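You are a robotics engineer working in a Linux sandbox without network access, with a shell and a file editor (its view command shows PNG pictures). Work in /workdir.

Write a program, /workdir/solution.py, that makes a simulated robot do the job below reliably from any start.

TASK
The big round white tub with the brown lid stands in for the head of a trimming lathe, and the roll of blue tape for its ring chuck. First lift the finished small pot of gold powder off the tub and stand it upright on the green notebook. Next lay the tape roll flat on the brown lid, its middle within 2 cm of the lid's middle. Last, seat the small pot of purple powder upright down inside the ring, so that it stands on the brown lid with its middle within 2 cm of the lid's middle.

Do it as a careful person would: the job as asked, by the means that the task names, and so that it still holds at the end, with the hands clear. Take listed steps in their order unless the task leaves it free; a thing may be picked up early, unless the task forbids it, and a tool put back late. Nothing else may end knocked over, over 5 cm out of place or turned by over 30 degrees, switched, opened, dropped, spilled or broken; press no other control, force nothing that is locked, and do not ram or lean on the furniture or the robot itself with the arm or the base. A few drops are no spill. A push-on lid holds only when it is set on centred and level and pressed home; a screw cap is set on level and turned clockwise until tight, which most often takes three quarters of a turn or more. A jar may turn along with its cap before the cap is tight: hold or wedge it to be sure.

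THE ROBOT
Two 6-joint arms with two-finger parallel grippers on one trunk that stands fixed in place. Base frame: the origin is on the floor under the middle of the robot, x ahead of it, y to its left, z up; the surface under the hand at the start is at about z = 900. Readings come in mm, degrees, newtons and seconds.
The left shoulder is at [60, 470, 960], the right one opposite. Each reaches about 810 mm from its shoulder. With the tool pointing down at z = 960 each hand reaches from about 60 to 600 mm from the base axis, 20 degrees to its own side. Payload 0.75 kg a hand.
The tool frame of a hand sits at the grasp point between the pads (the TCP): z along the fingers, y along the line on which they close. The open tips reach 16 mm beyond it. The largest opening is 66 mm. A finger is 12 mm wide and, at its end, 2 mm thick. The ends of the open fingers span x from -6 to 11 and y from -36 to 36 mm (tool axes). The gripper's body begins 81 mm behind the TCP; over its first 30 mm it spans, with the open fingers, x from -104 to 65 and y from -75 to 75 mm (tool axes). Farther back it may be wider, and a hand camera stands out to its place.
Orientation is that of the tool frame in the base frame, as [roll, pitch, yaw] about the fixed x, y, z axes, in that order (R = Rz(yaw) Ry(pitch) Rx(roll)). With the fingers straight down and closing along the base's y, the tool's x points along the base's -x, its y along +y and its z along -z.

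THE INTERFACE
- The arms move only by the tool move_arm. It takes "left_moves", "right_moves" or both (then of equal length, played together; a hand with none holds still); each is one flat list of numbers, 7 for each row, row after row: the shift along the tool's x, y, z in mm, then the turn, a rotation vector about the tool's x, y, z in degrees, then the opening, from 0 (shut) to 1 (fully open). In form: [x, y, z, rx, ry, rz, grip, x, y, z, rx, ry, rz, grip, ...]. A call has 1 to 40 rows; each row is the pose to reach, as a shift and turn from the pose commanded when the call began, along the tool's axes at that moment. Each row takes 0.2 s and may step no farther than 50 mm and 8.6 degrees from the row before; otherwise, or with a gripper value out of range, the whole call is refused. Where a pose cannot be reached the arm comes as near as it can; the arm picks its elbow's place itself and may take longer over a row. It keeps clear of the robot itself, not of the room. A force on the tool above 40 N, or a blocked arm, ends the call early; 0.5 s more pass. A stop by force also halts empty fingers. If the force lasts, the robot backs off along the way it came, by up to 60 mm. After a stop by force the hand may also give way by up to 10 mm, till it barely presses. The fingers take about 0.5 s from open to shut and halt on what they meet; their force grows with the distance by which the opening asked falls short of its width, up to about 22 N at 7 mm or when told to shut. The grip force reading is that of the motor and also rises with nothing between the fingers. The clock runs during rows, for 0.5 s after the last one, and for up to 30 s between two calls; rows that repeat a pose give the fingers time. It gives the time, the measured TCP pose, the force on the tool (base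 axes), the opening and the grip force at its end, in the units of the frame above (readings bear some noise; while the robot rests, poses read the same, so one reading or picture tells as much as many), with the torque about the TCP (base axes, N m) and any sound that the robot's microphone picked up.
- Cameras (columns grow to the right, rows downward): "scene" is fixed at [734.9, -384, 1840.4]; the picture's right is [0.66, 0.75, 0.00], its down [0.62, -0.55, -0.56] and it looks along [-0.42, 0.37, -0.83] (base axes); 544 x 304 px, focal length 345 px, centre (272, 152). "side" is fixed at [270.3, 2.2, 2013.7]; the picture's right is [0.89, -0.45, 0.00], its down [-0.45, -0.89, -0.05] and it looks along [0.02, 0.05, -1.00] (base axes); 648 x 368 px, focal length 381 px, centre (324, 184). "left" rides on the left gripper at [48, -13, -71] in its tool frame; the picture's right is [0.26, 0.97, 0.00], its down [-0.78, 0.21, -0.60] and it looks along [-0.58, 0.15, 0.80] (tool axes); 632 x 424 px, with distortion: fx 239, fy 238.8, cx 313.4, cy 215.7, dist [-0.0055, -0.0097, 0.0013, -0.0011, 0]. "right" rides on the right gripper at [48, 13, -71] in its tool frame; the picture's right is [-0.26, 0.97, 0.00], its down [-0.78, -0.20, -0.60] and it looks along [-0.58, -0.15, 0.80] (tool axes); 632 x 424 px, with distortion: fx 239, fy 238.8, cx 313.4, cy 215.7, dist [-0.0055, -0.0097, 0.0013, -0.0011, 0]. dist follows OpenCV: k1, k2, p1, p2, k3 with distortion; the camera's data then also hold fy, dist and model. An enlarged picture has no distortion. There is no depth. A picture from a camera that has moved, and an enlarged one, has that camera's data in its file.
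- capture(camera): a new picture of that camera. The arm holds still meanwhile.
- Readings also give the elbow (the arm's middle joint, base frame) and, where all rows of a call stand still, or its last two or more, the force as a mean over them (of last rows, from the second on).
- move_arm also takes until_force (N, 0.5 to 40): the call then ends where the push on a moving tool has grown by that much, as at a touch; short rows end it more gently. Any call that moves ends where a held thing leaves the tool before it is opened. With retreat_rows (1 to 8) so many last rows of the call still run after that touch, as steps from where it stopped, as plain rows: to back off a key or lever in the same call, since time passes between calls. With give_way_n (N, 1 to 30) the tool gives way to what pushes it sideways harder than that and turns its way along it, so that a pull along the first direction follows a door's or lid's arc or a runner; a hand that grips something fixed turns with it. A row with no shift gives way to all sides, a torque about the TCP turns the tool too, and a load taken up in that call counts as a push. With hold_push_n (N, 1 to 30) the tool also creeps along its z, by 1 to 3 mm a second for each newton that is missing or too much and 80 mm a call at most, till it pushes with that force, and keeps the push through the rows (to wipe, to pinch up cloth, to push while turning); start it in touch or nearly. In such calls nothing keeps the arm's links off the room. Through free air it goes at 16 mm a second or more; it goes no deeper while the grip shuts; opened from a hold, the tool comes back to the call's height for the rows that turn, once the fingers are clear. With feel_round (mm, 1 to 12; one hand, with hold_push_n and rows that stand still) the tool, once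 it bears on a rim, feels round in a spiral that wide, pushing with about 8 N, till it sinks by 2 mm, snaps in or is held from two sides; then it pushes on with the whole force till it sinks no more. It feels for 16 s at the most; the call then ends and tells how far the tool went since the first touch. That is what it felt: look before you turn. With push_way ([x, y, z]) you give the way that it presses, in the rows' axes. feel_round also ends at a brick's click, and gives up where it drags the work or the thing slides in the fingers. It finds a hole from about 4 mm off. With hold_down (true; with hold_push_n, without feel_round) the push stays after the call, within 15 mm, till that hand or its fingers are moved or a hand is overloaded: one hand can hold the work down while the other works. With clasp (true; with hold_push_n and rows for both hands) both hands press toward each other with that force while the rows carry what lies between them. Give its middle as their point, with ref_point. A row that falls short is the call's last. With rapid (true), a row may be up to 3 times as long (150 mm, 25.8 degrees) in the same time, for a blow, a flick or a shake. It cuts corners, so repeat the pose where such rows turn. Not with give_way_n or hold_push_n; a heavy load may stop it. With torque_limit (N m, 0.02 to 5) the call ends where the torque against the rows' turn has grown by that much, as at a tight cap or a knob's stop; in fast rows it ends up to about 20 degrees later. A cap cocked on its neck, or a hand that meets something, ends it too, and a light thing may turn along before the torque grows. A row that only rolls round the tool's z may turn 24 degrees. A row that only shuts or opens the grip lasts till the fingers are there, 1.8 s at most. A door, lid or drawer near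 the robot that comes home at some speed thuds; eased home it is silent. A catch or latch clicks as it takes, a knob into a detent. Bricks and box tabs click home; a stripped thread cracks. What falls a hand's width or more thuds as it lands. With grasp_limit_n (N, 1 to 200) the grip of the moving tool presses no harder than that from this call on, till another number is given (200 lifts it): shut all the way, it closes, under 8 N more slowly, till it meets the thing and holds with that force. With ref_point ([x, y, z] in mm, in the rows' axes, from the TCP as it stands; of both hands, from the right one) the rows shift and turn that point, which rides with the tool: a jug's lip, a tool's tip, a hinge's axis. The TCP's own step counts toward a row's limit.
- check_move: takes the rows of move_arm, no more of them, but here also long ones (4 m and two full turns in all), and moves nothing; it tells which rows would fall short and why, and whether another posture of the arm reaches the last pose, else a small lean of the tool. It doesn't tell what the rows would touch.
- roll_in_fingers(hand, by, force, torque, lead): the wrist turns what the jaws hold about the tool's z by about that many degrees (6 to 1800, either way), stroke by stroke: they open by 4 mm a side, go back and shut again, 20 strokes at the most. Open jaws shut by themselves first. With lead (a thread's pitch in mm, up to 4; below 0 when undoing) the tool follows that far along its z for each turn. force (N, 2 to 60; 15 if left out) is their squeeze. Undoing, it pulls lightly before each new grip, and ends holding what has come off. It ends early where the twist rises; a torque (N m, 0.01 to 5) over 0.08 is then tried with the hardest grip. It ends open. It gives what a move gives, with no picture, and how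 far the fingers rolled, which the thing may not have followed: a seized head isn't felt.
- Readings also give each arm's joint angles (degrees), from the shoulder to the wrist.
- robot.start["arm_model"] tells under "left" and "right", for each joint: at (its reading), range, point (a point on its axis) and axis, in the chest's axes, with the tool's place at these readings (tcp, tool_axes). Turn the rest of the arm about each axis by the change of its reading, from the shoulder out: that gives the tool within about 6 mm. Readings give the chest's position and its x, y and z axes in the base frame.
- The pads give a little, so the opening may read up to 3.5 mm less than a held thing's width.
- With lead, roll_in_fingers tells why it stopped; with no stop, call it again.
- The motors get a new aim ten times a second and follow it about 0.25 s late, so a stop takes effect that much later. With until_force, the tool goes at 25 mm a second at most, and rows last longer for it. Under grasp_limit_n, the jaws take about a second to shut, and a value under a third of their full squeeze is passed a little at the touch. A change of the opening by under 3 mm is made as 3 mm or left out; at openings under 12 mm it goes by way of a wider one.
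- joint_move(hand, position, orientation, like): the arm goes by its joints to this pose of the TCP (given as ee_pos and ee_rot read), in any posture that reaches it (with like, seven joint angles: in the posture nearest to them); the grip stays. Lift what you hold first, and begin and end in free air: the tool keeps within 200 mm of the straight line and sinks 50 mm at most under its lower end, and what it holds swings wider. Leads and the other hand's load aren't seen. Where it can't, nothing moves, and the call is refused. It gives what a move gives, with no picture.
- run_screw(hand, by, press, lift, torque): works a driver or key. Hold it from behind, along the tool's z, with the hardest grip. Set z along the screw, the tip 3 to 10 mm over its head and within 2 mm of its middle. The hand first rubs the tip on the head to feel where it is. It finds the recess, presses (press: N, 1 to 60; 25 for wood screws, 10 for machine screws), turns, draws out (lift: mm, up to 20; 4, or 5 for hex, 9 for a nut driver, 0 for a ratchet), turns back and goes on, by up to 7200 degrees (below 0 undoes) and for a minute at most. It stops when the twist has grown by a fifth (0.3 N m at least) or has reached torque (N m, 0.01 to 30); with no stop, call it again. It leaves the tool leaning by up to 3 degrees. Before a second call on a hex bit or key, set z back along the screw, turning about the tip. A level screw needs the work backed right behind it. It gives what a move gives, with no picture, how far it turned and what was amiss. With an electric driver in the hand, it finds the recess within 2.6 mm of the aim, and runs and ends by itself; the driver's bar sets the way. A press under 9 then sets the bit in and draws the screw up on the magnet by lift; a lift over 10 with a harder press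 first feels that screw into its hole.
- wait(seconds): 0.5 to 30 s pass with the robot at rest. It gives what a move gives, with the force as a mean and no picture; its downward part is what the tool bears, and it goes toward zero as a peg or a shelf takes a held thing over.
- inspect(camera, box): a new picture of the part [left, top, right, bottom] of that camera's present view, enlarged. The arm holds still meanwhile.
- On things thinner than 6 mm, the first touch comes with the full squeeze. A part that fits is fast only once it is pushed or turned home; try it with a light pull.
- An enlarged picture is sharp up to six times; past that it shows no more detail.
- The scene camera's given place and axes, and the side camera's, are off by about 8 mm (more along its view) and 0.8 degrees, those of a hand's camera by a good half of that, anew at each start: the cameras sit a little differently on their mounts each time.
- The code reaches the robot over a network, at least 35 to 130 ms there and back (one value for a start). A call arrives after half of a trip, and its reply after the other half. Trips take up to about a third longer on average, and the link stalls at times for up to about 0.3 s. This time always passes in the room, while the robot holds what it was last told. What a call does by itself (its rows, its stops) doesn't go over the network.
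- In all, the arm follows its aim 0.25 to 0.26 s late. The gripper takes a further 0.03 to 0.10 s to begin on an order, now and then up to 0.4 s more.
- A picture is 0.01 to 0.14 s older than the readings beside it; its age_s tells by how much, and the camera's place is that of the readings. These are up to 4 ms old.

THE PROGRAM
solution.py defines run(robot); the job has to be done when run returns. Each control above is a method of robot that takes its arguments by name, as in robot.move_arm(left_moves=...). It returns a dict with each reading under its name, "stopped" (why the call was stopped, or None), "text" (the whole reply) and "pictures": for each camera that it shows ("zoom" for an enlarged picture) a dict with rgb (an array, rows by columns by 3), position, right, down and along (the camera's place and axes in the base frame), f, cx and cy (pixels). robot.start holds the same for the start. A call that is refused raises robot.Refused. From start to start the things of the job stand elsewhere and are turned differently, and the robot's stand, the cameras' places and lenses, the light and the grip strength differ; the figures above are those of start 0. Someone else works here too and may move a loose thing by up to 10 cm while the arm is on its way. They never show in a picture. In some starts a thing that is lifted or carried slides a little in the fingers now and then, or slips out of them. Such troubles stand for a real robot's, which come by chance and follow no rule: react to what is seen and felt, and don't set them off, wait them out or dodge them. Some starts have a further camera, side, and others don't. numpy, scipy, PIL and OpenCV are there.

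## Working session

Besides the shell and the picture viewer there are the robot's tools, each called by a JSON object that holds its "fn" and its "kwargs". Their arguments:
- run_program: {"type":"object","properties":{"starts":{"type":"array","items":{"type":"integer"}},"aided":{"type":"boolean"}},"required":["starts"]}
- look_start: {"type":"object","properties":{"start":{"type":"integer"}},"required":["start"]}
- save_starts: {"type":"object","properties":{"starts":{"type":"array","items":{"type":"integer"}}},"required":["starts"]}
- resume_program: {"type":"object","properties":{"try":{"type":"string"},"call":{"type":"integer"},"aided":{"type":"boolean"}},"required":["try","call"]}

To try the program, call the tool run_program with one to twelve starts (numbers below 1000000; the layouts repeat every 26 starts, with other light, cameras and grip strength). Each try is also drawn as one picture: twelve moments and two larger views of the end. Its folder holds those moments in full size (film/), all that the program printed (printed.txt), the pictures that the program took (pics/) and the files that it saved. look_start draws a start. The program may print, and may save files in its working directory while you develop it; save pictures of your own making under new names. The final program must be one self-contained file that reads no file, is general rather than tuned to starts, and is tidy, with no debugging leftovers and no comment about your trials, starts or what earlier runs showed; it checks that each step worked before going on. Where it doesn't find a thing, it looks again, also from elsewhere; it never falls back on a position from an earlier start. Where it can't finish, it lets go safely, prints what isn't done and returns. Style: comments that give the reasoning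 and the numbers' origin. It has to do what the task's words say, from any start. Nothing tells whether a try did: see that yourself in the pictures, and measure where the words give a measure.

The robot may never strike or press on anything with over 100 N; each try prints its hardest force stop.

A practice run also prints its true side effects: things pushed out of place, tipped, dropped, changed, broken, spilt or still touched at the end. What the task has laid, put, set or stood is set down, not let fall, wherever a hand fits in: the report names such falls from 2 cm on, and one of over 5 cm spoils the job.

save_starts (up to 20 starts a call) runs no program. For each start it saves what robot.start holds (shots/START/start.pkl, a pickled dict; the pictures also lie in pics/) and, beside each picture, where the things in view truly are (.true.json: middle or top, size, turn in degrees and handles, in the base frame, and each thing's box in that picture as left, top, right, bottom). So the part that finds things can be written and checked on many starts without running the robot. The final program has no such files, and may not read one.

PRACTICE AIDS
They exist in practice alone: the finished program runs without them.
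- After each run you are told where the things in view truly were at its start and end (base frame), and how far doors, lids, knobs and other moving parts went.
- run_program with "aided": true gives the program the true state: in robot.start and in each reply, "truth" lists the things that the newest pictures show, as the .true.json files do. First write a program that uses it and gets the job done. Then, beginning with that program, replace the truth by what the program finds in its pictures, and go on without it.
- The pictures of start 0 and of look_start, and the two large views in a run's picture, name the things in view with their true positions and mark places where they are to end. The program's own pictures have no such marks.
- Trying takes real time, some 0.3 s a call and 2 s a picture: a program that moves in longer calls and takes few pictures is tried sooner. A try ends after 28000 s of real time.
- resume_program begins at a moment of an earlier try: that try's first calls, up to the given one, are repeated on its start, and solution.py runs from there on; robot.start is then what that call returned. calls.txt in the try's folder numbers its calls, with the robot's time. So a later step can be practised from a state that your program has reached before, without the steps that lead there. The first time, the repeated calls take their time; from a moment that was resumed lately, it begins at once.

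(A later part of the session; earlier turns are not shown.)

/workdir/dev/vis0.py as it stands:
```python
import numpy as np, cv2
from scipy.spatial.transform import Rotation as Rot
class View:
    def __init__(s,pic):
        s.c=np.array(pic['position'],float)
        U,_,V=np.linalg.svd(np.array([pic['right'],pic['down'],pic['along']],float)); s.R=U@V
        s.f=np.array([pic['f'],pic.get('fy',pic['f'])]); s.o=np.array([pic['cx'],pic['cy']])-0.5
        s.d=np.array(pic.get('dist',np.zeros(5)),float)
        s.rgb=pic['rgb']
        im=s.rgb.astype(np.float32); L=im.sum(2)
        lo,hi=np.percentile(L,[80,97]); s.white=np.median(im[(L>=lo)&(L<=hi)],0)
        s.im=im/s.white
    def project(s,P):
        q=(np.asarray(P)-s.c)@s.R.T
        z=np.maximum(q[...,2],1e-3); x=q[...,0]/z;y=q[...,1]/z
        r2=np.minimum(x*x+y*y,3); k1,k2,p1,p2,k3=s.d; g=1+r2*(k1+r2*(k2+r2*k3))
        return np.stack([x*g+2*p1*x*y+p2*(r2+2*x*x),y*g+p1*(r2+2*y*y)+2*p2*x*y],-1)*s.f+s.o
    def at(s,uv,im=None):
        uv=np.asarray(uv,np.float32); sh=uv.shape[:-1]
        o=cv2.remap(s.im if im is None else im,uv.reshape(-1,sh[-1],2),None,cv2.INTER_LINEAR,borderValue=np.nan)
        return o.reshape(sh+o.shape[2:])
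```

View /tmp/m.png

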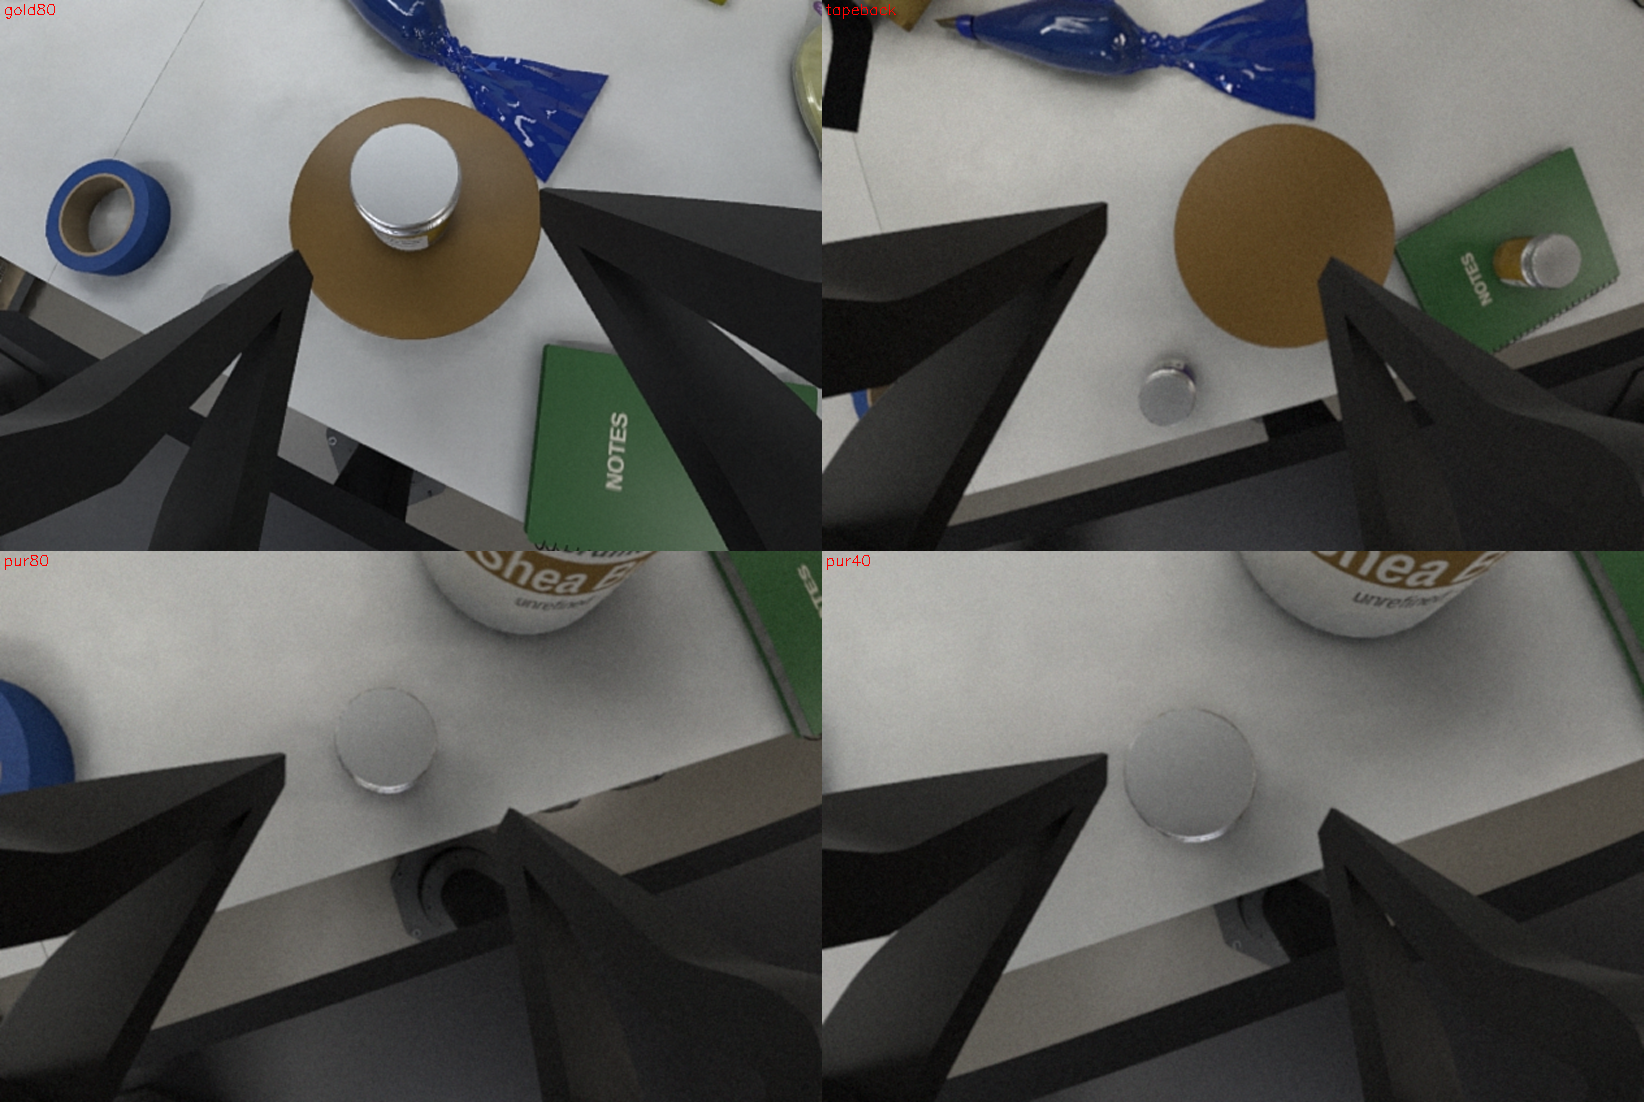

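```bash
cd /workdir; cat > dev/truecam.py <<'E'
import pickle,json,sys,glob,copy;sys.path.insert(0,'dev')
from vis0 import *
from scipy.optimize import least_squares
PH=np.linspace(0,2*np.pi,90,endpoint=False); U=np.stack([np.cos(PH),np.sin(PH),0*PH],1)
def cyl(c,r,z0,z1,cam):
    P=np.array([c[0],c[1],z1])+r*U
    face=((cam-P)*U).sum(1)>0
    P[face,2]=z0
    return P,U
def model(T,v,held=()):
    im=v.im; out=[]
    for t in T:
        if t['name'] in held or t.get('tilt',0)>2: continue
        c=t['centre']
        if t['name']=='shea butter tub': out.append((*cyl(c,72,992,1010,v.c),'brown'))
        if t['name']=='masking tape':
            z=t['foot_top_z']; out.append((*cyl(c,56,z[0],z[1],v.c),'blue')); P,_=cyl(c,41,z[1],z[1],v.c); out.append((P,-U,'blue'))
        if t['name']=='notebook':
            R=Rot.from_euler('z',t['yaw'],degrees=True).as_matrix();P=[];N=[]
            for s in np.linspace(-.85,.85,20):
                P+=[[77.5,105*s,0],[77.5*s,105,0],[77.5*s,-105,0]];N+=[[1,0,0],[0,1,0],[0,-1,0]]
            out.append((np.array(P)@R.T+[c[0],c[1],913],np.array(N)@R.T,'green'))
    return out
def feats(v):
    im=cv2.GaussianBlur(v.im,(0,0),0.8); r,g,b=im.transpose(2,0,1)
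    return dict(brown=np.clip(r-b,0,None),blue=np.clip(b-r,0,None),green=np.clip(g-(r+b)/2-abs(r-b),0,None)*1.5,lum=im.mean(2))
def moved(v,x):
    w=copy.copy(v); w.c=v.c+x[:3]; w.R=v.R@Rot.from_rotvec(x[3:],degrees=True).as_matrix().T; return w
def truecam(v,T,held=(),x0=None):
    F=feats(v); x=np.zeros(6) if x0 is None else x0.copy()
    for rng in (40,30,20,12,8,5,3,3):
        w=moved(v,x); PP=[];NN=[];EE=[];K=[]
        for k,(P,N,f) in enumerate(model(T,w,held)):
            uv=w.project(P); t=w.project(P+np.cross([0,0,1],N))-uv; n=np.stack([t[:,1],-t[:,0]],1); n/=np.linalg.norm(n,axis=1)[:,None]+1e-9
            n*=np.sign(((w.project(P+N)-uv)*n).sum(1))[:,None]
            s=np.arange(-rng-1,rng+1.1,.25); pr=v.at(uv[:,None]+s[None,:,None]*n[:,None],F[f])
            g=np.nan_to_num(pr[:,:-8]-pr[:,8:]); j=g.argmax(1); e=uv+s[4:-4][j][:,None]*n
            lum=v.at((e+n*4)[None],F['lum'])[0]
            ok=(g.max(1)>0.06)&(lum>0.3)&((P-w.c)@w.R[2]>20)
            PP.append(P[ok]);NN.append(n[ok]);EE.append(e[ok]);K+=[k]*ok.sum()
        P,n,e=map(np.concatenate,(PP,NN,EE))
        if len(P)<30: return None
        fun=lambda x:np.r_[((moved(v,x).project(P)-e)*n).sum(1),x[:3]/30,x[3:]/8]
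        r=least_squares(fun,x,loss='cauchy',f_scale=max(rng/6,.5)); x=r.x
    cov=np.linalg.inv(r.jac.T@r.jac)
    return x,np.median(abs(r.fun[:-6])),np.sqrt(np.diag(cov)),np.bincount(K)
if __name__=='__main__':
    np.set_printoptions(precision=1,suppress=True,linewidth=200)
    run=glob.glob(f'runs/{sys.argv[1]}*')[0]
    D=pickle.load(open(run+'/log.pkl','rb'))
    for e in D['log']:
        if e['kind']!='pic': continue
        v=View(e['pic']); h=e['h']; T=e['truth']
        o=truecam(v,T)
        if o is None: continue
        x,res,sd,K=o
        if sd[3:].max()>1.0: continue
        p=np.array(e['reply'][h+'_ee_pos']);R=Rot.from_euler('xyz',e['reply'][h+'_ee_rot'],degrees=True).as_matrix()
        tcp=v.c+x[:3]+Rot.from_rotvec(x[3:],degrees=True).apply(p-v.c)-p
        print(h[0],f"{e['tag']:9s}",'cam',x[:3],'rot',x[3:],'| tcp',tcp,'tool',R.T@tcp,R.T@x[3:],f'res {res:.2f} sd {sd[3:].max():.2f}',K)
E
python3 dev/truecam.py 004
```

```text
r gold130   cam [-1.4 11.3 -7.7] rot [-3.9 -3.6  0.9] | tcp [ 3.7  5.7 -8.1] tool [-1.3 -2.9 10.1] [-3.1  1.  -4.3] res 0.46 sd 0.43 [26 90 86 83]
r gold80    cam [ 1.7 13.2 -7.1] rot [-4.3 -2.6  1. ] | tcp [ 5.3  6.9 -7.8] tool [ 0.4 -3.1 11.3] [-2.9 -0.1 -4.3] res 0.43 sd 0.44 [26 90 85 71]
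r gold40    cam [ 0.3 12.9 -9. ] rot [-4.2 -2.9  1.2] | tcp [ 4.2  6.9 -9.6] tool [-1.5 -3.7 11.9] [-2.8  0.2 -4.4] res 0.47 sd 0.30 [19 86 90 63]
r gold0     cam [ -1.3  13.  -10.2] rot [-4.  -3.3  1.4] | tcp [  3.2   7.3 -10.7] tool [-2.6 -4.5 12.2] [-2.8  0.7 -4.6] res 0.50 sd 0.33 [ 3 49 50 56]
r goldheld  cam [ -1.2  12.6 -10. ] rot [-4.1 -3.3  1.4] | tcp [  3.3   6.9 -10.4] tool [-2.5 -4.2 11.9] [-2.8  0.6 -4.6] res 0.31 sd 0.36 [ 2 49 49 53]
r goldlift  cam [-1.  12.4 -9.4] rot [-4.  -3.2  1.1] | tcp [ 3.4  6.7 -9.9] tool [-2.4 -4.  11.6] [-2.9  0.6 -4.4] res 0.48 sd 0.28 [ 8 90 88 52]
r nb120     cam [-13.3   6.1 -21.8] rot [-1.8 -3.4 -1. ] | tcp [ -8.    3.2 -21.5] tool [-19.4  -6.2  11.1] [-2.8  2.5 -1.3] res 0.23 sd 0.93 [ 4  0  0 39]
r nb30      cam [ 84.9 -73.8 -65.2] rot [24.4 14.4 17.9] | tcp [ 54.8 -41.8 -49.9] tool [-9.9 58.2 61.4] [32.4 -4.8  7.2] res 0.24 sd 0.87 [32  0  0  5]
r nb5       cam [ 4.8 15.2 -7.4] rot [-4.  -2.8  3.4] | tcp [ 8.  10.  -7.7] tool [ 2.4 -6.6 13.3] [-1.   1.2 -5.7] res 0.17 sd 0.78 [37]
r nb0       cam [ 5.7 12.4 -7.2] rot [-3.4 -2.5  3.8] | tcp [ 8.4  8.2 -7.5] tool [ 2.4 -4.8 12.9] [-0.2  1.2 -5.5] res 0.21 sd 0.80 [37]
r nb-3      cam [ 4.7 14.5 -7.2] rot [-3.9 -2.8  3.5] | tcp [ 8.   9.6 -7.5] tool [ 2.4 -6.2 13. ] [-0.8  1.3 -5.7] res 0.19 sd 0.73 [37]
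r goldfree  cam [ 4.  14.9 -7.6] rot [-3.9 -3.   3.3] | tcp [ 7.7  9.9 -7.9] tool [ 2.  -6.6 13.1] [-1.   1.5 -5.7] res 0.20 sd 0.38 [39]
l tapehi    cam [37.6 -8.8 -0. ] rot [ 3.3  4.  -5. ] | tcp [30.5 -3.2 -0.3] tool [25.5  2.7 16.9] [ 0.1 -4.2  5.9] res 0.50 sd 0.63 [12 86 90 33]
l lid25     cam [ -3.3 -16.   -0. ] rot [ 2.4 -3.9 -2.1] | tcp [  2.3 -12.1  -0.8] tool [6.  9.9 4.5] [2.2 2.4 3.8] res 0.23 sd 0.29 [21 13 27 50]
l lid10     cam [ -3.3 -16.4  -0.3] rot [ 2.4 -3.9 -2.3] | tcp [  2.4 -12.5  -1. ] tool [ 6.1 10.2  4.8] [2.1 2.5 3.9] res 0.24 sd 0.35 [16 11 21 46]
l lid5      cam [ -3.7 -16.4  -0.3] rot [ 2.4 -4.1 -2.4] | tcp [  2.1 -12.5  -1. ] tool [ 5.9 10.2  4.7] [2.2 2.6 4.1] res 0.23 sd 0.50 [16 10 17 42]
l lid0      cam [ -3.2 -16.6  -0.4] rot [ 2.4 -3.9 -2.4] | tcp [  2.4 -12.7  -1.1] tool [ 6.1 10.3  4.9] [2.1 2.5 4. ] res 0.24 sd 0.60 [15 10 16 43]
l lid-3     cam [ -4.1 -16.5  -0.1] rot [ 2.4 -4.2 -2.5] | tcp [  2.  -12.6  -0.9] tool [ 5.8 10.5  4.5] [2.1 2.7 4.2] res 0.26 sd 0.43 [16 10  9 43]
l tapefree  cam [ -2.4 -18.4   0.1] rot [ 3.  -3.5 -2.7] | tcp [  2.5 -13.6  -0.7] tool [ 6.7 11.1  4.9] [2.2 1.8 4.5] res 0.23 sd 0.61 [14  0  0 53]
l tapeback  cam [ -6.7 -13.7   0.6] rot [ 2.2 -4.8 -1.6] | tcp [  0.4 -10.1  -0.2] tool [4.2 8.9 2.4] [2.8 3.4 3.4] res 0.26 sd 0.39 [37  7  8 79]
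l purhi     cam [ -9.8 -11.2  -3.7] rot [ 1.5 -5.5 -2. ] | tcp [-1.8 -8.8 -4.3] tool [-0.2  8.7  4.7] [2.2 4.3 3.6] res 0.49 sd 0.28 [43 32 31 48]
l purlift   cam [ -8.9 -10.9  -2.2] rot [ 1.4 -5.3 -2.4] | tcp [-1.1 -8.6 -2.8] tool [1.  8.2 3.7] [1.9 4.2 3.8] res 0.48 sd 0.23 [27 30 31 46]
l ring40    cam [ -6.  -15.3   0.9] rot [ 2.1 -4.5 -1.5] | tcp [  0.6 -12.    0.2] tool [ 5.2 10.4  2.9] [2.5 3.1 3.4] res 0.27 sd 0.37 [38  8 20 65]
l ring20    cam [ -4.2 -15.9   0.5] rot [ 2.1 -4.  -1.7] | tcp [  1.7 -12.5  -0.2] tool [ 6.1 10.4  3.6] [2.3 2.7 3.3] res 0.27 sd 0.37 [39 19  8 66]
l ring10    cam [ -4.3 -15.6   0.3] rot [ 2.  -4.1 -1.8] | tcp [  1.7 -12.4  -0.4] tool [ 6.  10.4  3.8] [2.2 2.8 3.3] res 0.22 sd 0.37 [33 17  0 65]
l ring5     cam [ -5.1 -15.7   0.2] rot [ 2.  -4.4 -1.8] | tcp [  1.4 -12.5  -0.5] tool [ 5.8 10.6  3.8] [2.3 3.1 3.4] res 0.26 sd 0.46 [37 17  0 65]
l ring0     cam [ -8.1 -16.4   0.3] rot [ 2.1 -5.3 -2.1] | tcp [ -0.3 -13.   -0.5] tool [ 4.7 11.7  3.1] [2.6 3.8 3.9] res 0.27 sd 0.47 [34 15  0 64]
l ring-3    cam [ -7.6 -16.3   0.6] rot [ 2.1 -5.2 -2.1] | tcp [  0.  -13.   -0.1] tool [ 5.  11.6  3. ] [2.5 3.7 3.9] res 0.27 sd 0.54 [34 13  0 64]
l purfree   cam [ -7.4 -16.4   0.4] rot [ 2.1 -5.1 -2.2] | tcp [  0.2 -13.   -0.3] tool [ 5.  11.5  3.2] [2.5 3.7 4. ] res 0.24 sd 0.36 [32 11  0 65]
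l purback   cam [ -5.  -15.4   0.7] rot [ 2.2 -4.2 -1.6] | tcp [  1.2 -12.   -0. ] tool [ 5.6 10.2  3. ] [2.5 2.9 3.2] res 0.29 sd 0.23 [45 10 19 77]
```

```bash
cd /workdir; cat > dev/jl.py <<'E'
import pickle,sys,glob,numpy as np
from scipy.spatial.transform import Rotation as Rot
from scipy.optimize import least_squares
J=[0,1,3,4,5,6]
def fk(m,q):
    R=np.eye(3);t=np.zeros(3)
    for j,qi in zip(J,q):
        a=np.array(m['axis'][j]);p=np.array(m['point'][j])
        r=Rot.from_rotvec(a/np.linalg.norm(a)*np.radians(qi-m['at'][j])).as_matrix()
        t=R@(p-r@p)+t;R=R@r
    return R@np.array(m['tcp'])+t+[0,0,960],R@np.array(m['tool_axes']).T
def ik(m,p,R,q0):
    def f(q):
        a,B=fk(m,q); return np.r_[a-p,200*Rot.from_matrix(B@R.T).as_rotvec()]
    return least_squares(f,q0).x
if __name__=='__main__':
    np.set_printoptions(precision=2,suppress=True,linewidth=200,sign=' ',floatmode='fixed')
    D=pickle.load(open(glob.glob(f'runs/{sys.argv[1]}*')[0]+'/log.pkl','rb'))
    last={}
    for e in [e for e in D['log'] if e['kind']=='move'][int(sys.argv[2]):int(sys.argv[3])]:
        h=e['h'];m=D['start']['arm_model'][h];r=e['reply']
        q=np.array(r[h+'_joint angles'])[J]; qm=ik(m,np.array(r[h+'_ee_pos']),Rot.from_euler('xyz',r[h+'_ee_rot'],degrees=True).as_matrix(),q)
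        qc=ik(m,e['cp'],e['cR'],q)
        print(h[0],f"{e['tag']:9s}",'dq',qm-last.get(h,qm),'cmd-q',qc-qm)
        last[h]=qm
E
python3 dev/jl.py 004 2 48
```

```text
r ready     dq [ 0.00  0.00  0.00  0.00  0.00  0.00] cmd-q [-0.61 -0.97  0.02  0.72 -0.14 -1.03]
r ready     dq [  2.85  -3.76   4.87  -4.81  -5.89 -75.95] cmd-q [-0.68 -0.88  0.07  0.51 -0.29 -0.87]
r gold130   dq [ 24.17  52.10 -51.33  -0.50  -7.07  -3.62] cmd-q [-0.06  0.23 -0.74  0.49 -0.13 -0.12]
r gold130+  dq [ 0.17  0.40 -0.25 -0.08 -0.11  0.14] cmd-q [-0.12  0.30 -0.96  0.49  0.02 -0.14]
r gold80    dq [-2.01  5.79 -1.96  0.51 -3.99 -0.40] cmd-q [-0.39  0.19 -1.20  0.74 -0.08 -0.52]
r gold80+   dq [-0.18  0.82 -1.69  0.33  0.36 -0.59] cmd-q [-0.45  0.09 -1.07  0.77  0.24 -0.57]
r gold80+   dq [-0.16  0.01  0.00  0.11 -0.07 -0.17] cmd-q [-0.39 -0.32 -0.31  0.64 -0.06 -0.34]
r gold80+   dq [ 0.00 -0.01  0.28 -0.07 -0.02  0.06] cmd-q [-0.32 -0.73  0.17  0.58 -0.33 -0.17]
r gold80+   dq [-0.02  0.03 -0.04  0.08  0.08 -0.06] cmd-q [-0.22 -0.98  0.29  0.48 -0.25 -0.08]
r gold80+   dq [-0.00 -0.01  0.01  0.07  0.08 -0.04] cmd-q [-0.12 -1.15  0.24  0.40 -0.10 -0.04]
r gold40    dq [-1.36  4.29 -2.62  0.45 -2.03 -0.57] cmd-q [-0.23  0.04 -0.96  0.58 -0.17 -0.30]
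r gold40+   dq [-0.04  0.98 -0.93  0.08 -0.10 -0.12] cmd-q [-0.27  0.42 -1.62  0.61  0.12 -0.36]
r gold40+   dq [-0.01  0.62 -1.19  0.09  0.20 -0.17] cmd-q [-0.32  0.16 -1.06  0.63  0.14 -0.38]
r gold40+   dq [-0.13  0.01  0.09  0.04 -0.24 -0.01] cmd-q [-0.25 -0.39  0.04  0.48 -0.23 -0.15]
r gold40+   dq [ 0.04  0.09  0.53 -0.05 -0.03  0.03] cmd-q [-0.21 -1.10  0.76  0.32 -0.75  0.19]
r gold40+   dq [-0.03 -0.10  0.23  0.06 -0.16 -0.08] cmd-q [-0.14 -1.28  0.31  0.36 -0.10  0.09]
r gold0     dq [-1.15  5.30 -5.28  0.70 -0.39 -0.99] cmd-q [-0.34 -0.36 -0.33  0.57 -0.49 -0.29]
r gold0+    dq [-0.16  0.92 -0.87  0.04 -0.19 -0.12] cmd-q [-0.33 -0.13 -0.58  0.64 -0.38 -0.33]
r gold0+    dq [ 0.01  0.19 -0.36  0.02 -0.07 -0.05] cmd-q [-0.33 -0.17 -0.30  0.60 -0.38 -0.23]
r gold0+    dq [-0.09  0.03 -0.03  0.05 -0.25 -0.09] cmd-q [-0.24 -0.44  0.46  0.43 -0.58  0.07]
r gold0+    dq [-0.02 -0.02  1.26 -0.05 -0.83  0.17] cmd-q [-0.14 -0.88  0.38  0.23 -0.40  0.31]
r gold0+    dq [-0.00  0.01  0.02  0.04  0.41 -0.02] cmd-q [-0.09 -1.03 -0.45  0.40  0.08 -0.03]
r grip      dq [-0.01 -0.01  0.05 -0.31 -0.01  0.11] cmd-q [-0.08 -1.02 -0.50  0.71  0.09 -0.15]
r lift      dq [ 0.18  0.44 -7.26  1.08  5.78 -2.21] cmd-q [-0.08  0.04 -1.02  0.88  0.24 -0.37]
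r lift+     dq [ 0.05  0.29  0.43 -0.15 -1.02  0.34] cmd-q [-0.06 -0.20  0.18  0.65 -0.29  0.02]
r nb120     dq [ -7.82 -48.48  69.83  -9.44 -16.55  15.47] cmd-q [ 0.21 -1.74 -0.07  0.31  0.33  0.13]
r nb30      dq [ -0.09   3.41  12.16 -14.61 -14.00  17.75] cmd-q [ 0.30  0.39  0.27 -0.12 -0.05  0.93]
r nb30+     dq [ 0.12  0.81  1.19 -2.92 -1.06  3.70] cmd-q [ 0.61  0.31  0.12  0.23  0.07  0.42]
r nb30+     dq [ 0.49  0.02 -0.04  0.05  0.22 -0.06] cmd-q [ 0.58  0.27 -0.07  0.24  0.31  0.66]
r nb30+     dq [ 0.08  0.03  0.04  0.13  0.22  0.10] cmd-q [ 0.36  0.16 -0.30  0.56  0.18 -0.04]
r nb10      dq [-0.13  1.85  1.38 -5.15 -2.40  5.56] cmd-q [ 0.31  0.34  0.01  0.41  0.08  0.29]
r nb10+     dq [-0.10  0.03  0.53 -0.86 -0.40  0.90] cmd-q [ 0.33  0.43  0.03  0.21  0.02  0.52]
r nb5       dq [-0.02  0.60  0.30 -1.73 -0.56  1.87] cmd-q [ 0.37  0.50  0.24 -0.04 -0.08  0.88]
r nb5+      dq [-0.03  0.11  0.39 -0.72 -0.13  0.95] cmd-q [ 0.45  0.44  0.13  0.07 -0.09  0.64]
r nb5+      dq [ 0.30 -0.01  0.13 -0.25  0.01  0.33] cmd-q [ 0.30  0.44 -0.22  0.66  0.13  0.01]
r nb5+      dq [-0.02  0.03 -0.02  0.71 -0.01 -0.73] cmd-q [ 0.09  0.37 -0.50  0.64  0.18 -0.17]
r nb0       dq [-0.18  0.53 -0.02 -0.54 -0.11  0.40] cmd-q [-0.06  0.35 -0.46  0.39 -0.23  0.10]
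r nb-3      dq [-0.12  0.29  0.06 -0.76 -0.40  0.73] cmd-q [ 0.03  0.49 -0.44  0.23 -0.14  0.36]
r grip      dq [ 0.07  0.06 -0.10  0.23  0.21  0.04] cmd-q [-0.04  0.43 -0.34  0.00 -0.35  0.32]
r back      dq [  6.10 -15.35  -0.46  17.18  15.92 -17.18] cmd-q [ 0.44 -1.30 -0.58  0.31  0.13  0.35]
r home      dq [-38.66 -20.49 -12.65  15.28  31.61 -20.69] cmd-q [-0.53 -0.32 -0.48  0.50  0.04 -0.48]
l tapehi    dq [ 0.00  0.00  0.00  0.00  0.00  0.00] cmd-q [ 0.01  1.11 -0.17 -0.32  0.15 -0.14]
l tape90    dq [ -3.31   7.82  12.29  -0.59 -20.15   0.87] cmd-q [ 0.42  0.86 -0.35 -1.03  0.46  0.79]
l tape90+   dq [ 0.13  0.65  0.59 -0.70 -1.19  0.97] cmd-q [ 0.21  0.86 -0.11 -0.62  0.20  0.20]
l tape90+   dq [-0.17  0.06  0.23  0.18 -0.36 -0.23] cmd-q [ 0.36  0.78 -0.06 -0.86  0.29  0.51]
l tape45    dq [ 0.29  2.38  5.44 -2.77 -7.45  3.68] cmd-q [ 0.17  1.06 -0.09 -0.68 -0.03  0.22]
```

```bash
cd /workdir; cat > dev/fing.py <<'E'
import pickle,json,sys,glob,copy;sys.path.insert(0,'dev')
from vis0 import *
from scipy.optimize import least_squares
# 2-D: align all pictures on each tip, average, look at the mean silhouette
out=[]
for h in('left','right'):
  row=[]
  for sg in(-1,1):
    crops=[];sh=[]
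    for i in range(40):
        s=pickle.load(open(f'shots/{i}/start.pkl','rb')); v=View(s['pictures'][h])
        p=np.array(s[h+'_ee_pos']);R=Rot.from_euler('xyz',s[h+'_ee_rot'],degrees=True).as_matrix()
        if i==0 and sg==1: print(h,'mount',R.T@(v.c-p),np.round(v.R@R,4))
        c=v.project(p+R@[0,33*sg,16]); 
        L=np.clip(v.im.max(2),0.3,0.6).astype(np.float32)
        crops.append(cv2.getRectSubPix(L,(201,201),tuple(map(float,c))))
    crops=np.array(crops); ref=np.median(crops,0)
    for it in range(4):
        al=[];sh=[]
        for c_ in crops:
            r=cv2.matchTemplate(c_,ref[70:131,70:131].copy(),cv2.TM_CCOEFF_NORMED)[45:96,45:96]; y,x=np.unravel_index(r.argmax(),r.shape); sh.append((x-25,y-25))
        sh=np.array(sh,float); sh-=sh.mean(0)
        al=[cv2.getRectSubPix(c_,(201,201),(100+a,100+b)) for c_,(a,b) in zip(crops,sh)]
        ref=np.median(al,0)
    print(h,sg,'centre',c,'sd',sh.std(0),'max',abs(sh).max(0))
    np.save(f'/tmp/tip_{h}_{sg}.npy',dict(ref=ref,c=c,sh=sh),allow_pickle=True)
    im=cv2.cvtColor(cv2.resize(((ref[40:161,40:161]-.3)/.3*200+40).astype(np.uint8),None,fx=3,fy=3,interpolation=cv2.INTER_CUBIC),cv2.COLOR_GRAY2BGR)
    for q,col in(([6,33,16],(0,0,255)),([-6,33,16],(0,255,0)),([6,35,16],(255,0,255)),([6,33,0],(0,0,255)),([-6,33,0],(0,255,0))):
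        u=(v.project(p+R@(np.array(q)*[1,sg,1]))-c+60.5)*3; cv2.circle(im,tuple(u.astype(int)),3,col,-1)
    out.append(im)
cv2.imwrite('/tmp/m.png',np.hstack(out))
E
python3 dev/fing.py
```

```text
left -1 centre [232.21748854 165.0452591 ] sd [8.08822447 7.29366163] max [21.925 15.95 ]
left mount [ 48.38046709 -12.25596747 -71.97368731] [[ 0.2573  0.9663 -0.0019]
 [-0.7761  0.2054 -0.5962]
 [-0.5757  0.1549  0.8028]]
left 1 centre [385.19388119 200.97517984] sd [8.22917827 5.91137674] max [18.925 12.825]
right -1 centre [239.32966972 200.77491188] sd [9.09446947 6.97477598] max [25.125 14.95 ]
right mount [ 48.04239238  13.75742516 -70.64242201] [[-2.548e-01  9.670e-01 -7.000e-04]
 [-7.759e-01 -2.049e-01 -5.967e-01]
 [-5.771e-01 -1.515e-01  8.025e-01]]
right 1 centre [394.78464    164.97129659] sd [9.86407624 9.08281344] max [25.   19.95]
```

View /tmp/m.png

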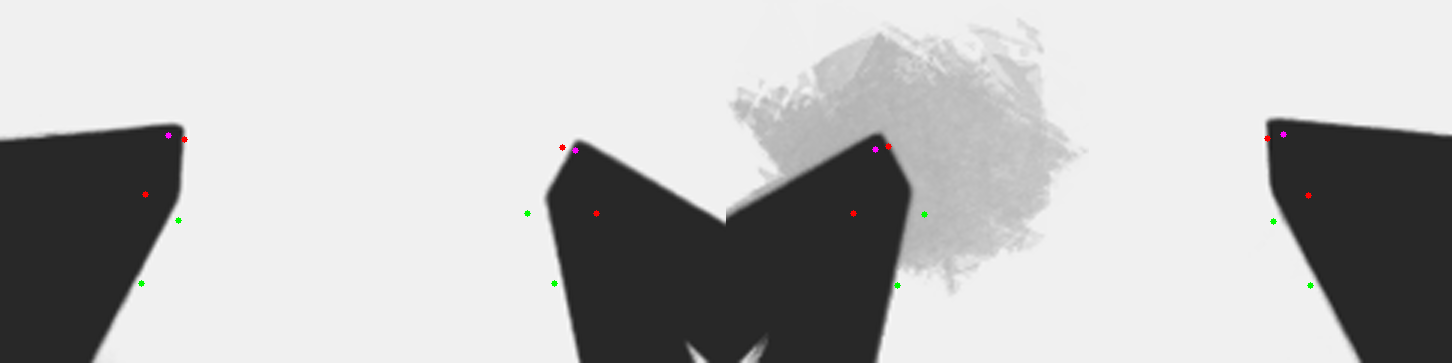

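```bash
cd /workdir; cat > dev/fing2.py <<'E'
import pickle,json,sys,glob,copy;sys.path.insert(0,'dev')
from vis0 import *
from scipy.optimize import least_squares
np.set_printoptions(precision=2,suppress=True,linewidth=200)
D=[];M={'left':[],'right':[]}
for h in('left','right'):
    shs={sg:np.load(f'/tmp/tip_{h}_{sg}.npy',allow_pickle=True).item()['sh'] for sg in(-1,1)}
    for i in range(40):
        s=pickle.load(open(f'shots/{i}/start.pkl','rb')); v=View(s['pictures'][h])
        p=np.array(s[h+'_ee_pos']);R=Rot.from_euler('xyz',s[h+'_ee_rot'],degrees=True).as_matrix()
        v.c=R.T@(v.c-p); v.R=v.R@R; M[h].append(np.r_[v.c,v.R[2]*57.3])
        v.L=cv2.GaussianBlur(np.minimum(v.im.max(2),0.8),(0,0),0.7)
        D.append((h,v,{sg:shs[sg][i] for sg in shs}))
    print(h,np.mean(M[h],0),np.std(M[h],0))
# model: A,B shared; C, D per near/far finger (z fixed at -4)
def pts(m,h,sg):
    near=(sg<0)==(h=='left'); A,B=m[0:3],m[3:6]; k=6 if near else 8
    C=np.array([10,m[k],-4]); Dd=np.array([m[k+1],B[1],-4])
    return np.array([C,A,B,Dd])*[1,sg,1]
def samples(V):
    P=[];Q=[]
    for k,(a,b) in enumerate(zip(V[:-1],V[1:])):
        f=np.linspace(.25,.75,4) if k==1 else np.linspace(.1,.9,10)
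        P.append(a+(b-a)*f[:,None]);Q.append(P[-1]+(b-a)*.01)
    return np.vstack(P),np.vstack(Q)
m=np.array([7.5,34,16,-2.5,34,16,48,-6,48,-6.]); T=np.zeros((len(D),3))
for it,rng in enumerate((8,6,4,3,2.5)):
    obs=[]
    for (h,v,sh),t in zip(D,T):
        o=[]
        for sg in(-1,1):
            P,Q=samples(pts(m,h,sg)); uv=v.project(P-t); d=v.project(Q-t)-uv; n=np.stack([d[:,1],-d[:,0]],1)*-sg; n/=np.linalg.norm(n,axis=1)[:,None]
            if it==0: uv=uv+sh[sg]
            s=np.arange(-rng-1,rng+1.1,.25); pr=v.at(uv[:,None]+s[None,:,None]*n[:,None],v.L); g=np.nan_to_num(pr[:,8:]-pr[:,:-8])
            o.append((uv+s[4:-4][g.argmax(1)][:,None]*n,n,g.max(1)>0.15))
        obs.append(o)
    def res(k,m,t):
        h,v,_=D[k]
        return np.concatenate([((v.project(samples(pts(m,h,sg))[0]-t)-e)*n).sum(1)*ok for sg,(e,n,ok) in zip((-1,1),obs[k])]+[t/4*.5])
    from scipy.sparse import lil_matrix
    S=lil_matrix((51*len(D),10+3*len(D)));S[:,:10]=1
    for k in range(len(D)): S[51*k:51*k+51,10+3*k:13+3*k]=1
    r=least_squares(lambda x:np.concatenate([res(k,x[:10],x[10+3*k:13+3*k]) for k in range(len(D))]),np.r_[m,T.ravel()],jac_sparsity=S,loss='soft_l1',f_scale=.5,max_nfev=25)
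    m=r.x[:10];T=r.x[10:].reshape(-1,3)
    print(m,'res',np.median(abs(r.fun)),np.mean([o[2].mean() for ob in obs for o in ob]),'T',T[:40].mean(0),T[40:].mean(0),T.std(0),abs(T).max(0))
print(T[0],T[40])
E
python3 dev/fing2.py
```

```text
left [ 48.06 -12.57 -71.94 -33.04   8.75  45.99] [0.46 0.42 0.16 0.05 0.06 0.03]
right [ 47.95  12.88 -70.7  -33.04  -8.75  45.99] [0.81 0.82 0.17 0.05 0.06 0.04]
[ 5.96 33.16 14.84 -4.42 33.07 14.66 41.25 -5.64 39.31 -8.42] res 0.27870490244531976 0.9591145833333332 T [-2.82 -0.44  0.34] [-2.56  0.09 -1.97] [3.79 3.18 4.64] [10.91  9.87 11.17]
[ 5.92 33.17 14.87 -4.46 33.11 14.69 41.57 -6.07 39.12 -8.4 ] res 0.2580675842737577 0.959375 T [-2.84 -0.43  0.36] [-2.57  0.12 -1.98] [3.72 3.15 4.68] [10.87  9.61 10.97]
[ 5.9  33.29 15.41 -4.49 33.22 15.18 42.18 -6.17 39.75 -8.53] res 0.26010761319513215 0.9598958333333332 T [-2.7  -0.48  0.56] [-2.43  0.16 -1.78] [3.73 3.17 4.7 ] [10.76  9.58 10.91]
[ 5.68 33.51 16.03 -4.81 33.46 15.87 42.41 -6.55 39.9  -8.99] res 0.2580967880653615 0.9578125 T [-2.67 -0.57  0.63] [-2.4   0.26 -1.72] [3.75 3.19 4.72] [10.72  9.55 10.69]
[ 5.75 33.46 15.91 -4.73 33.43 15.8  42.44 -6.51 39.99 -8.93] res 0.2563214984476303 0.9565104166666666 T [-2.65 -0.55  0.64] [-2.38  0.24 -1.71] [3.75 3.19 4.72] [10.67  9.56 10.87]
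[-2.    2.1   6.87] [-6.73 -5.57 10.02]
```

```bash
cd /workdir; python3 - <<'E'
s=open('dev/fing2.py').read()
s=s.replace("""    near=(sg<0)==(h=='left'); A,B=m[0:3],m[3:6]; k=6 if near else 8
    C=np.array([10,m[k],-4]); Dd=np.array([m[k+1],B[1],-4])""","""    A=np.array([m[0],33.4,16]);B=np.array([-m[0],33.4+m[1],16+m[2]])
    C=np.array([m[3],m[4],-4]); Dd=np.array([m[5],m[6],-4])""").replace("m=np.array([7.5,34,16,-2.5,34,16,48,-6,48,-6.]); T=np.zeros((len(D),3))","m=np.array([5.2,0,0,9,41,-8,34.5,0,0,0.]); T=np.zeros((len(D),3))+[-3,0,0]")
open('dev/fing3.py','w').write(s)
E
python3 dev/fing3.py | tail -3
cat > dev/jl2.py <<'E'
import sys;sys.path.insert(0,'dev')
from jl import *
np.set_printoptions(precision=2,suppress=True,linewidth=200)
def jac(m,q):
    p,R=fk(m,q);C=[]
    for k in range(6):
        a,B=fk(m,q+np.eye(6)[k]*.01); C.append(np.r_[(a-p)/1000,Rot.from_matrix(B@R.T).as_rotvec()]/np.radians(.01))
    return np.array(C).T
D=pickle.load(open(glob.glob(f'runs/{sys.argv[1]}*')[0]+'/log.pkl','rb'))
for hh in('right','left'):
  A=[];Tq=[];Q=[]
  for e in [e for e in D['log'] if e['kind']=='move' and e['h']==hh]:
    h=e['h'];m=D['start']['arm_model'][h];r=e['reply']
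    if r['stopped']: break
    q=np.array(r[h+'_joint angles'])[J]; qm=ik(m,np.array(r[h+'_ee_pos']),Rot.from_euler('xyz',r[h+'_ee_rot'],degrees=True).as_matrix(),q)
    A.append(ik(m,e['cp'],e['cR'],q)-qm); Tq.append(jac(m,q).T@np.r_[r[h+'_wrist_force'],r[h+'_torque']]);Q.append(q)
  A=np.array(A)[3:];Tq=np.array(Tq)[3:]
  for j in range(6):
    c=np.polyfit(Tq[:,j],A[:,j],1); print(hh,j,'deg/Nm',c,'res',np.std(A[:,j]-np.polyval(c,Tq[:,j])).round(2),'tau',np.percentile(Tq[:,j],[0,10,50,90,100]))
E
python3 dev/jl2.py 004
```

```text
[  5.    -0.39  -1.08   7.58  46.57 -12.02  35.04   0.     0.     0.  ] res 0.2546418329285082 0.9567708333333333 T [-3.48 -0.44  0.84] [-3.21  0.13 -1.52] [3.82 3.22 4.73] [11.67  9.79 10.78]
[  5.01  -0.38  -1.01   7.57  46.66 -12.04  35.05   0.     0.     0.  ] res 0.25194452639744835 0.9575520833333334 T [-3.48 -0.44  0.88] [-3.22  0.13 -1.48] [3.82 3.22 4.73] [11.68  9.76 10.72]
[-2.76  2.24  7.32] [-7.62 -5.77 10.33]
right 0 deg/Nm [ 0.04 -0.03] res 0.3 tau [-2.58 -1.38 -0.11  0.9   1.41]
right 1 deg/Nm [-0.03 -0.21] res 0.62 tau [-3.3  -2.72 -0.39  2.13  3.71]
right 2 deg/Nm [-0.13 -0.16] res 0.28 tau [-3.95 -3.47  0.61  6.01  6.75]
right 3 deg/Nm [0.24 0.43] res 0.22 tau [-0.38 -0.32  0.07  0.41  0.83]
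right 4 deg/Nm [ 0.02 -0.1 ] res 0.25 tau [-2.24 -2.05  0.13  4.66  5.56]
right 5 deg/Nm [3.52 0.01] res 0.33 tau [-0.1  -0.05 -0.01  0.08  0.1 ]
left 0 deg/Nm [-0.14  0.31] res 0.11 tau [-0.68 -0.55 -0.09  0.37  0.52]
left 1 deg/Nm [-0.1   0.55] res 0.15 tau [-2.32 -2.28 -1.99  1.03  1.78]
left 2 deg/Nm [-0.11 -0.34] res 0.14 tau [-3.42 -3.2  -2.71  2.7   4.81]
left 3 deg/Nm [ 0.41 -0.91] res 0.18 tau [-0.26 -0.2  -0.13  0.07  0.11]
left 4 deg/Nm [0.09 0.3 ] res 0.12 tau [-0.8  -0.7  -0.57  0.89  1.86]
left 5 deg/Nm [0.61 0.64] res 0.26 tau [-0.08 -0.07  0.03  0.08  0.08]
```

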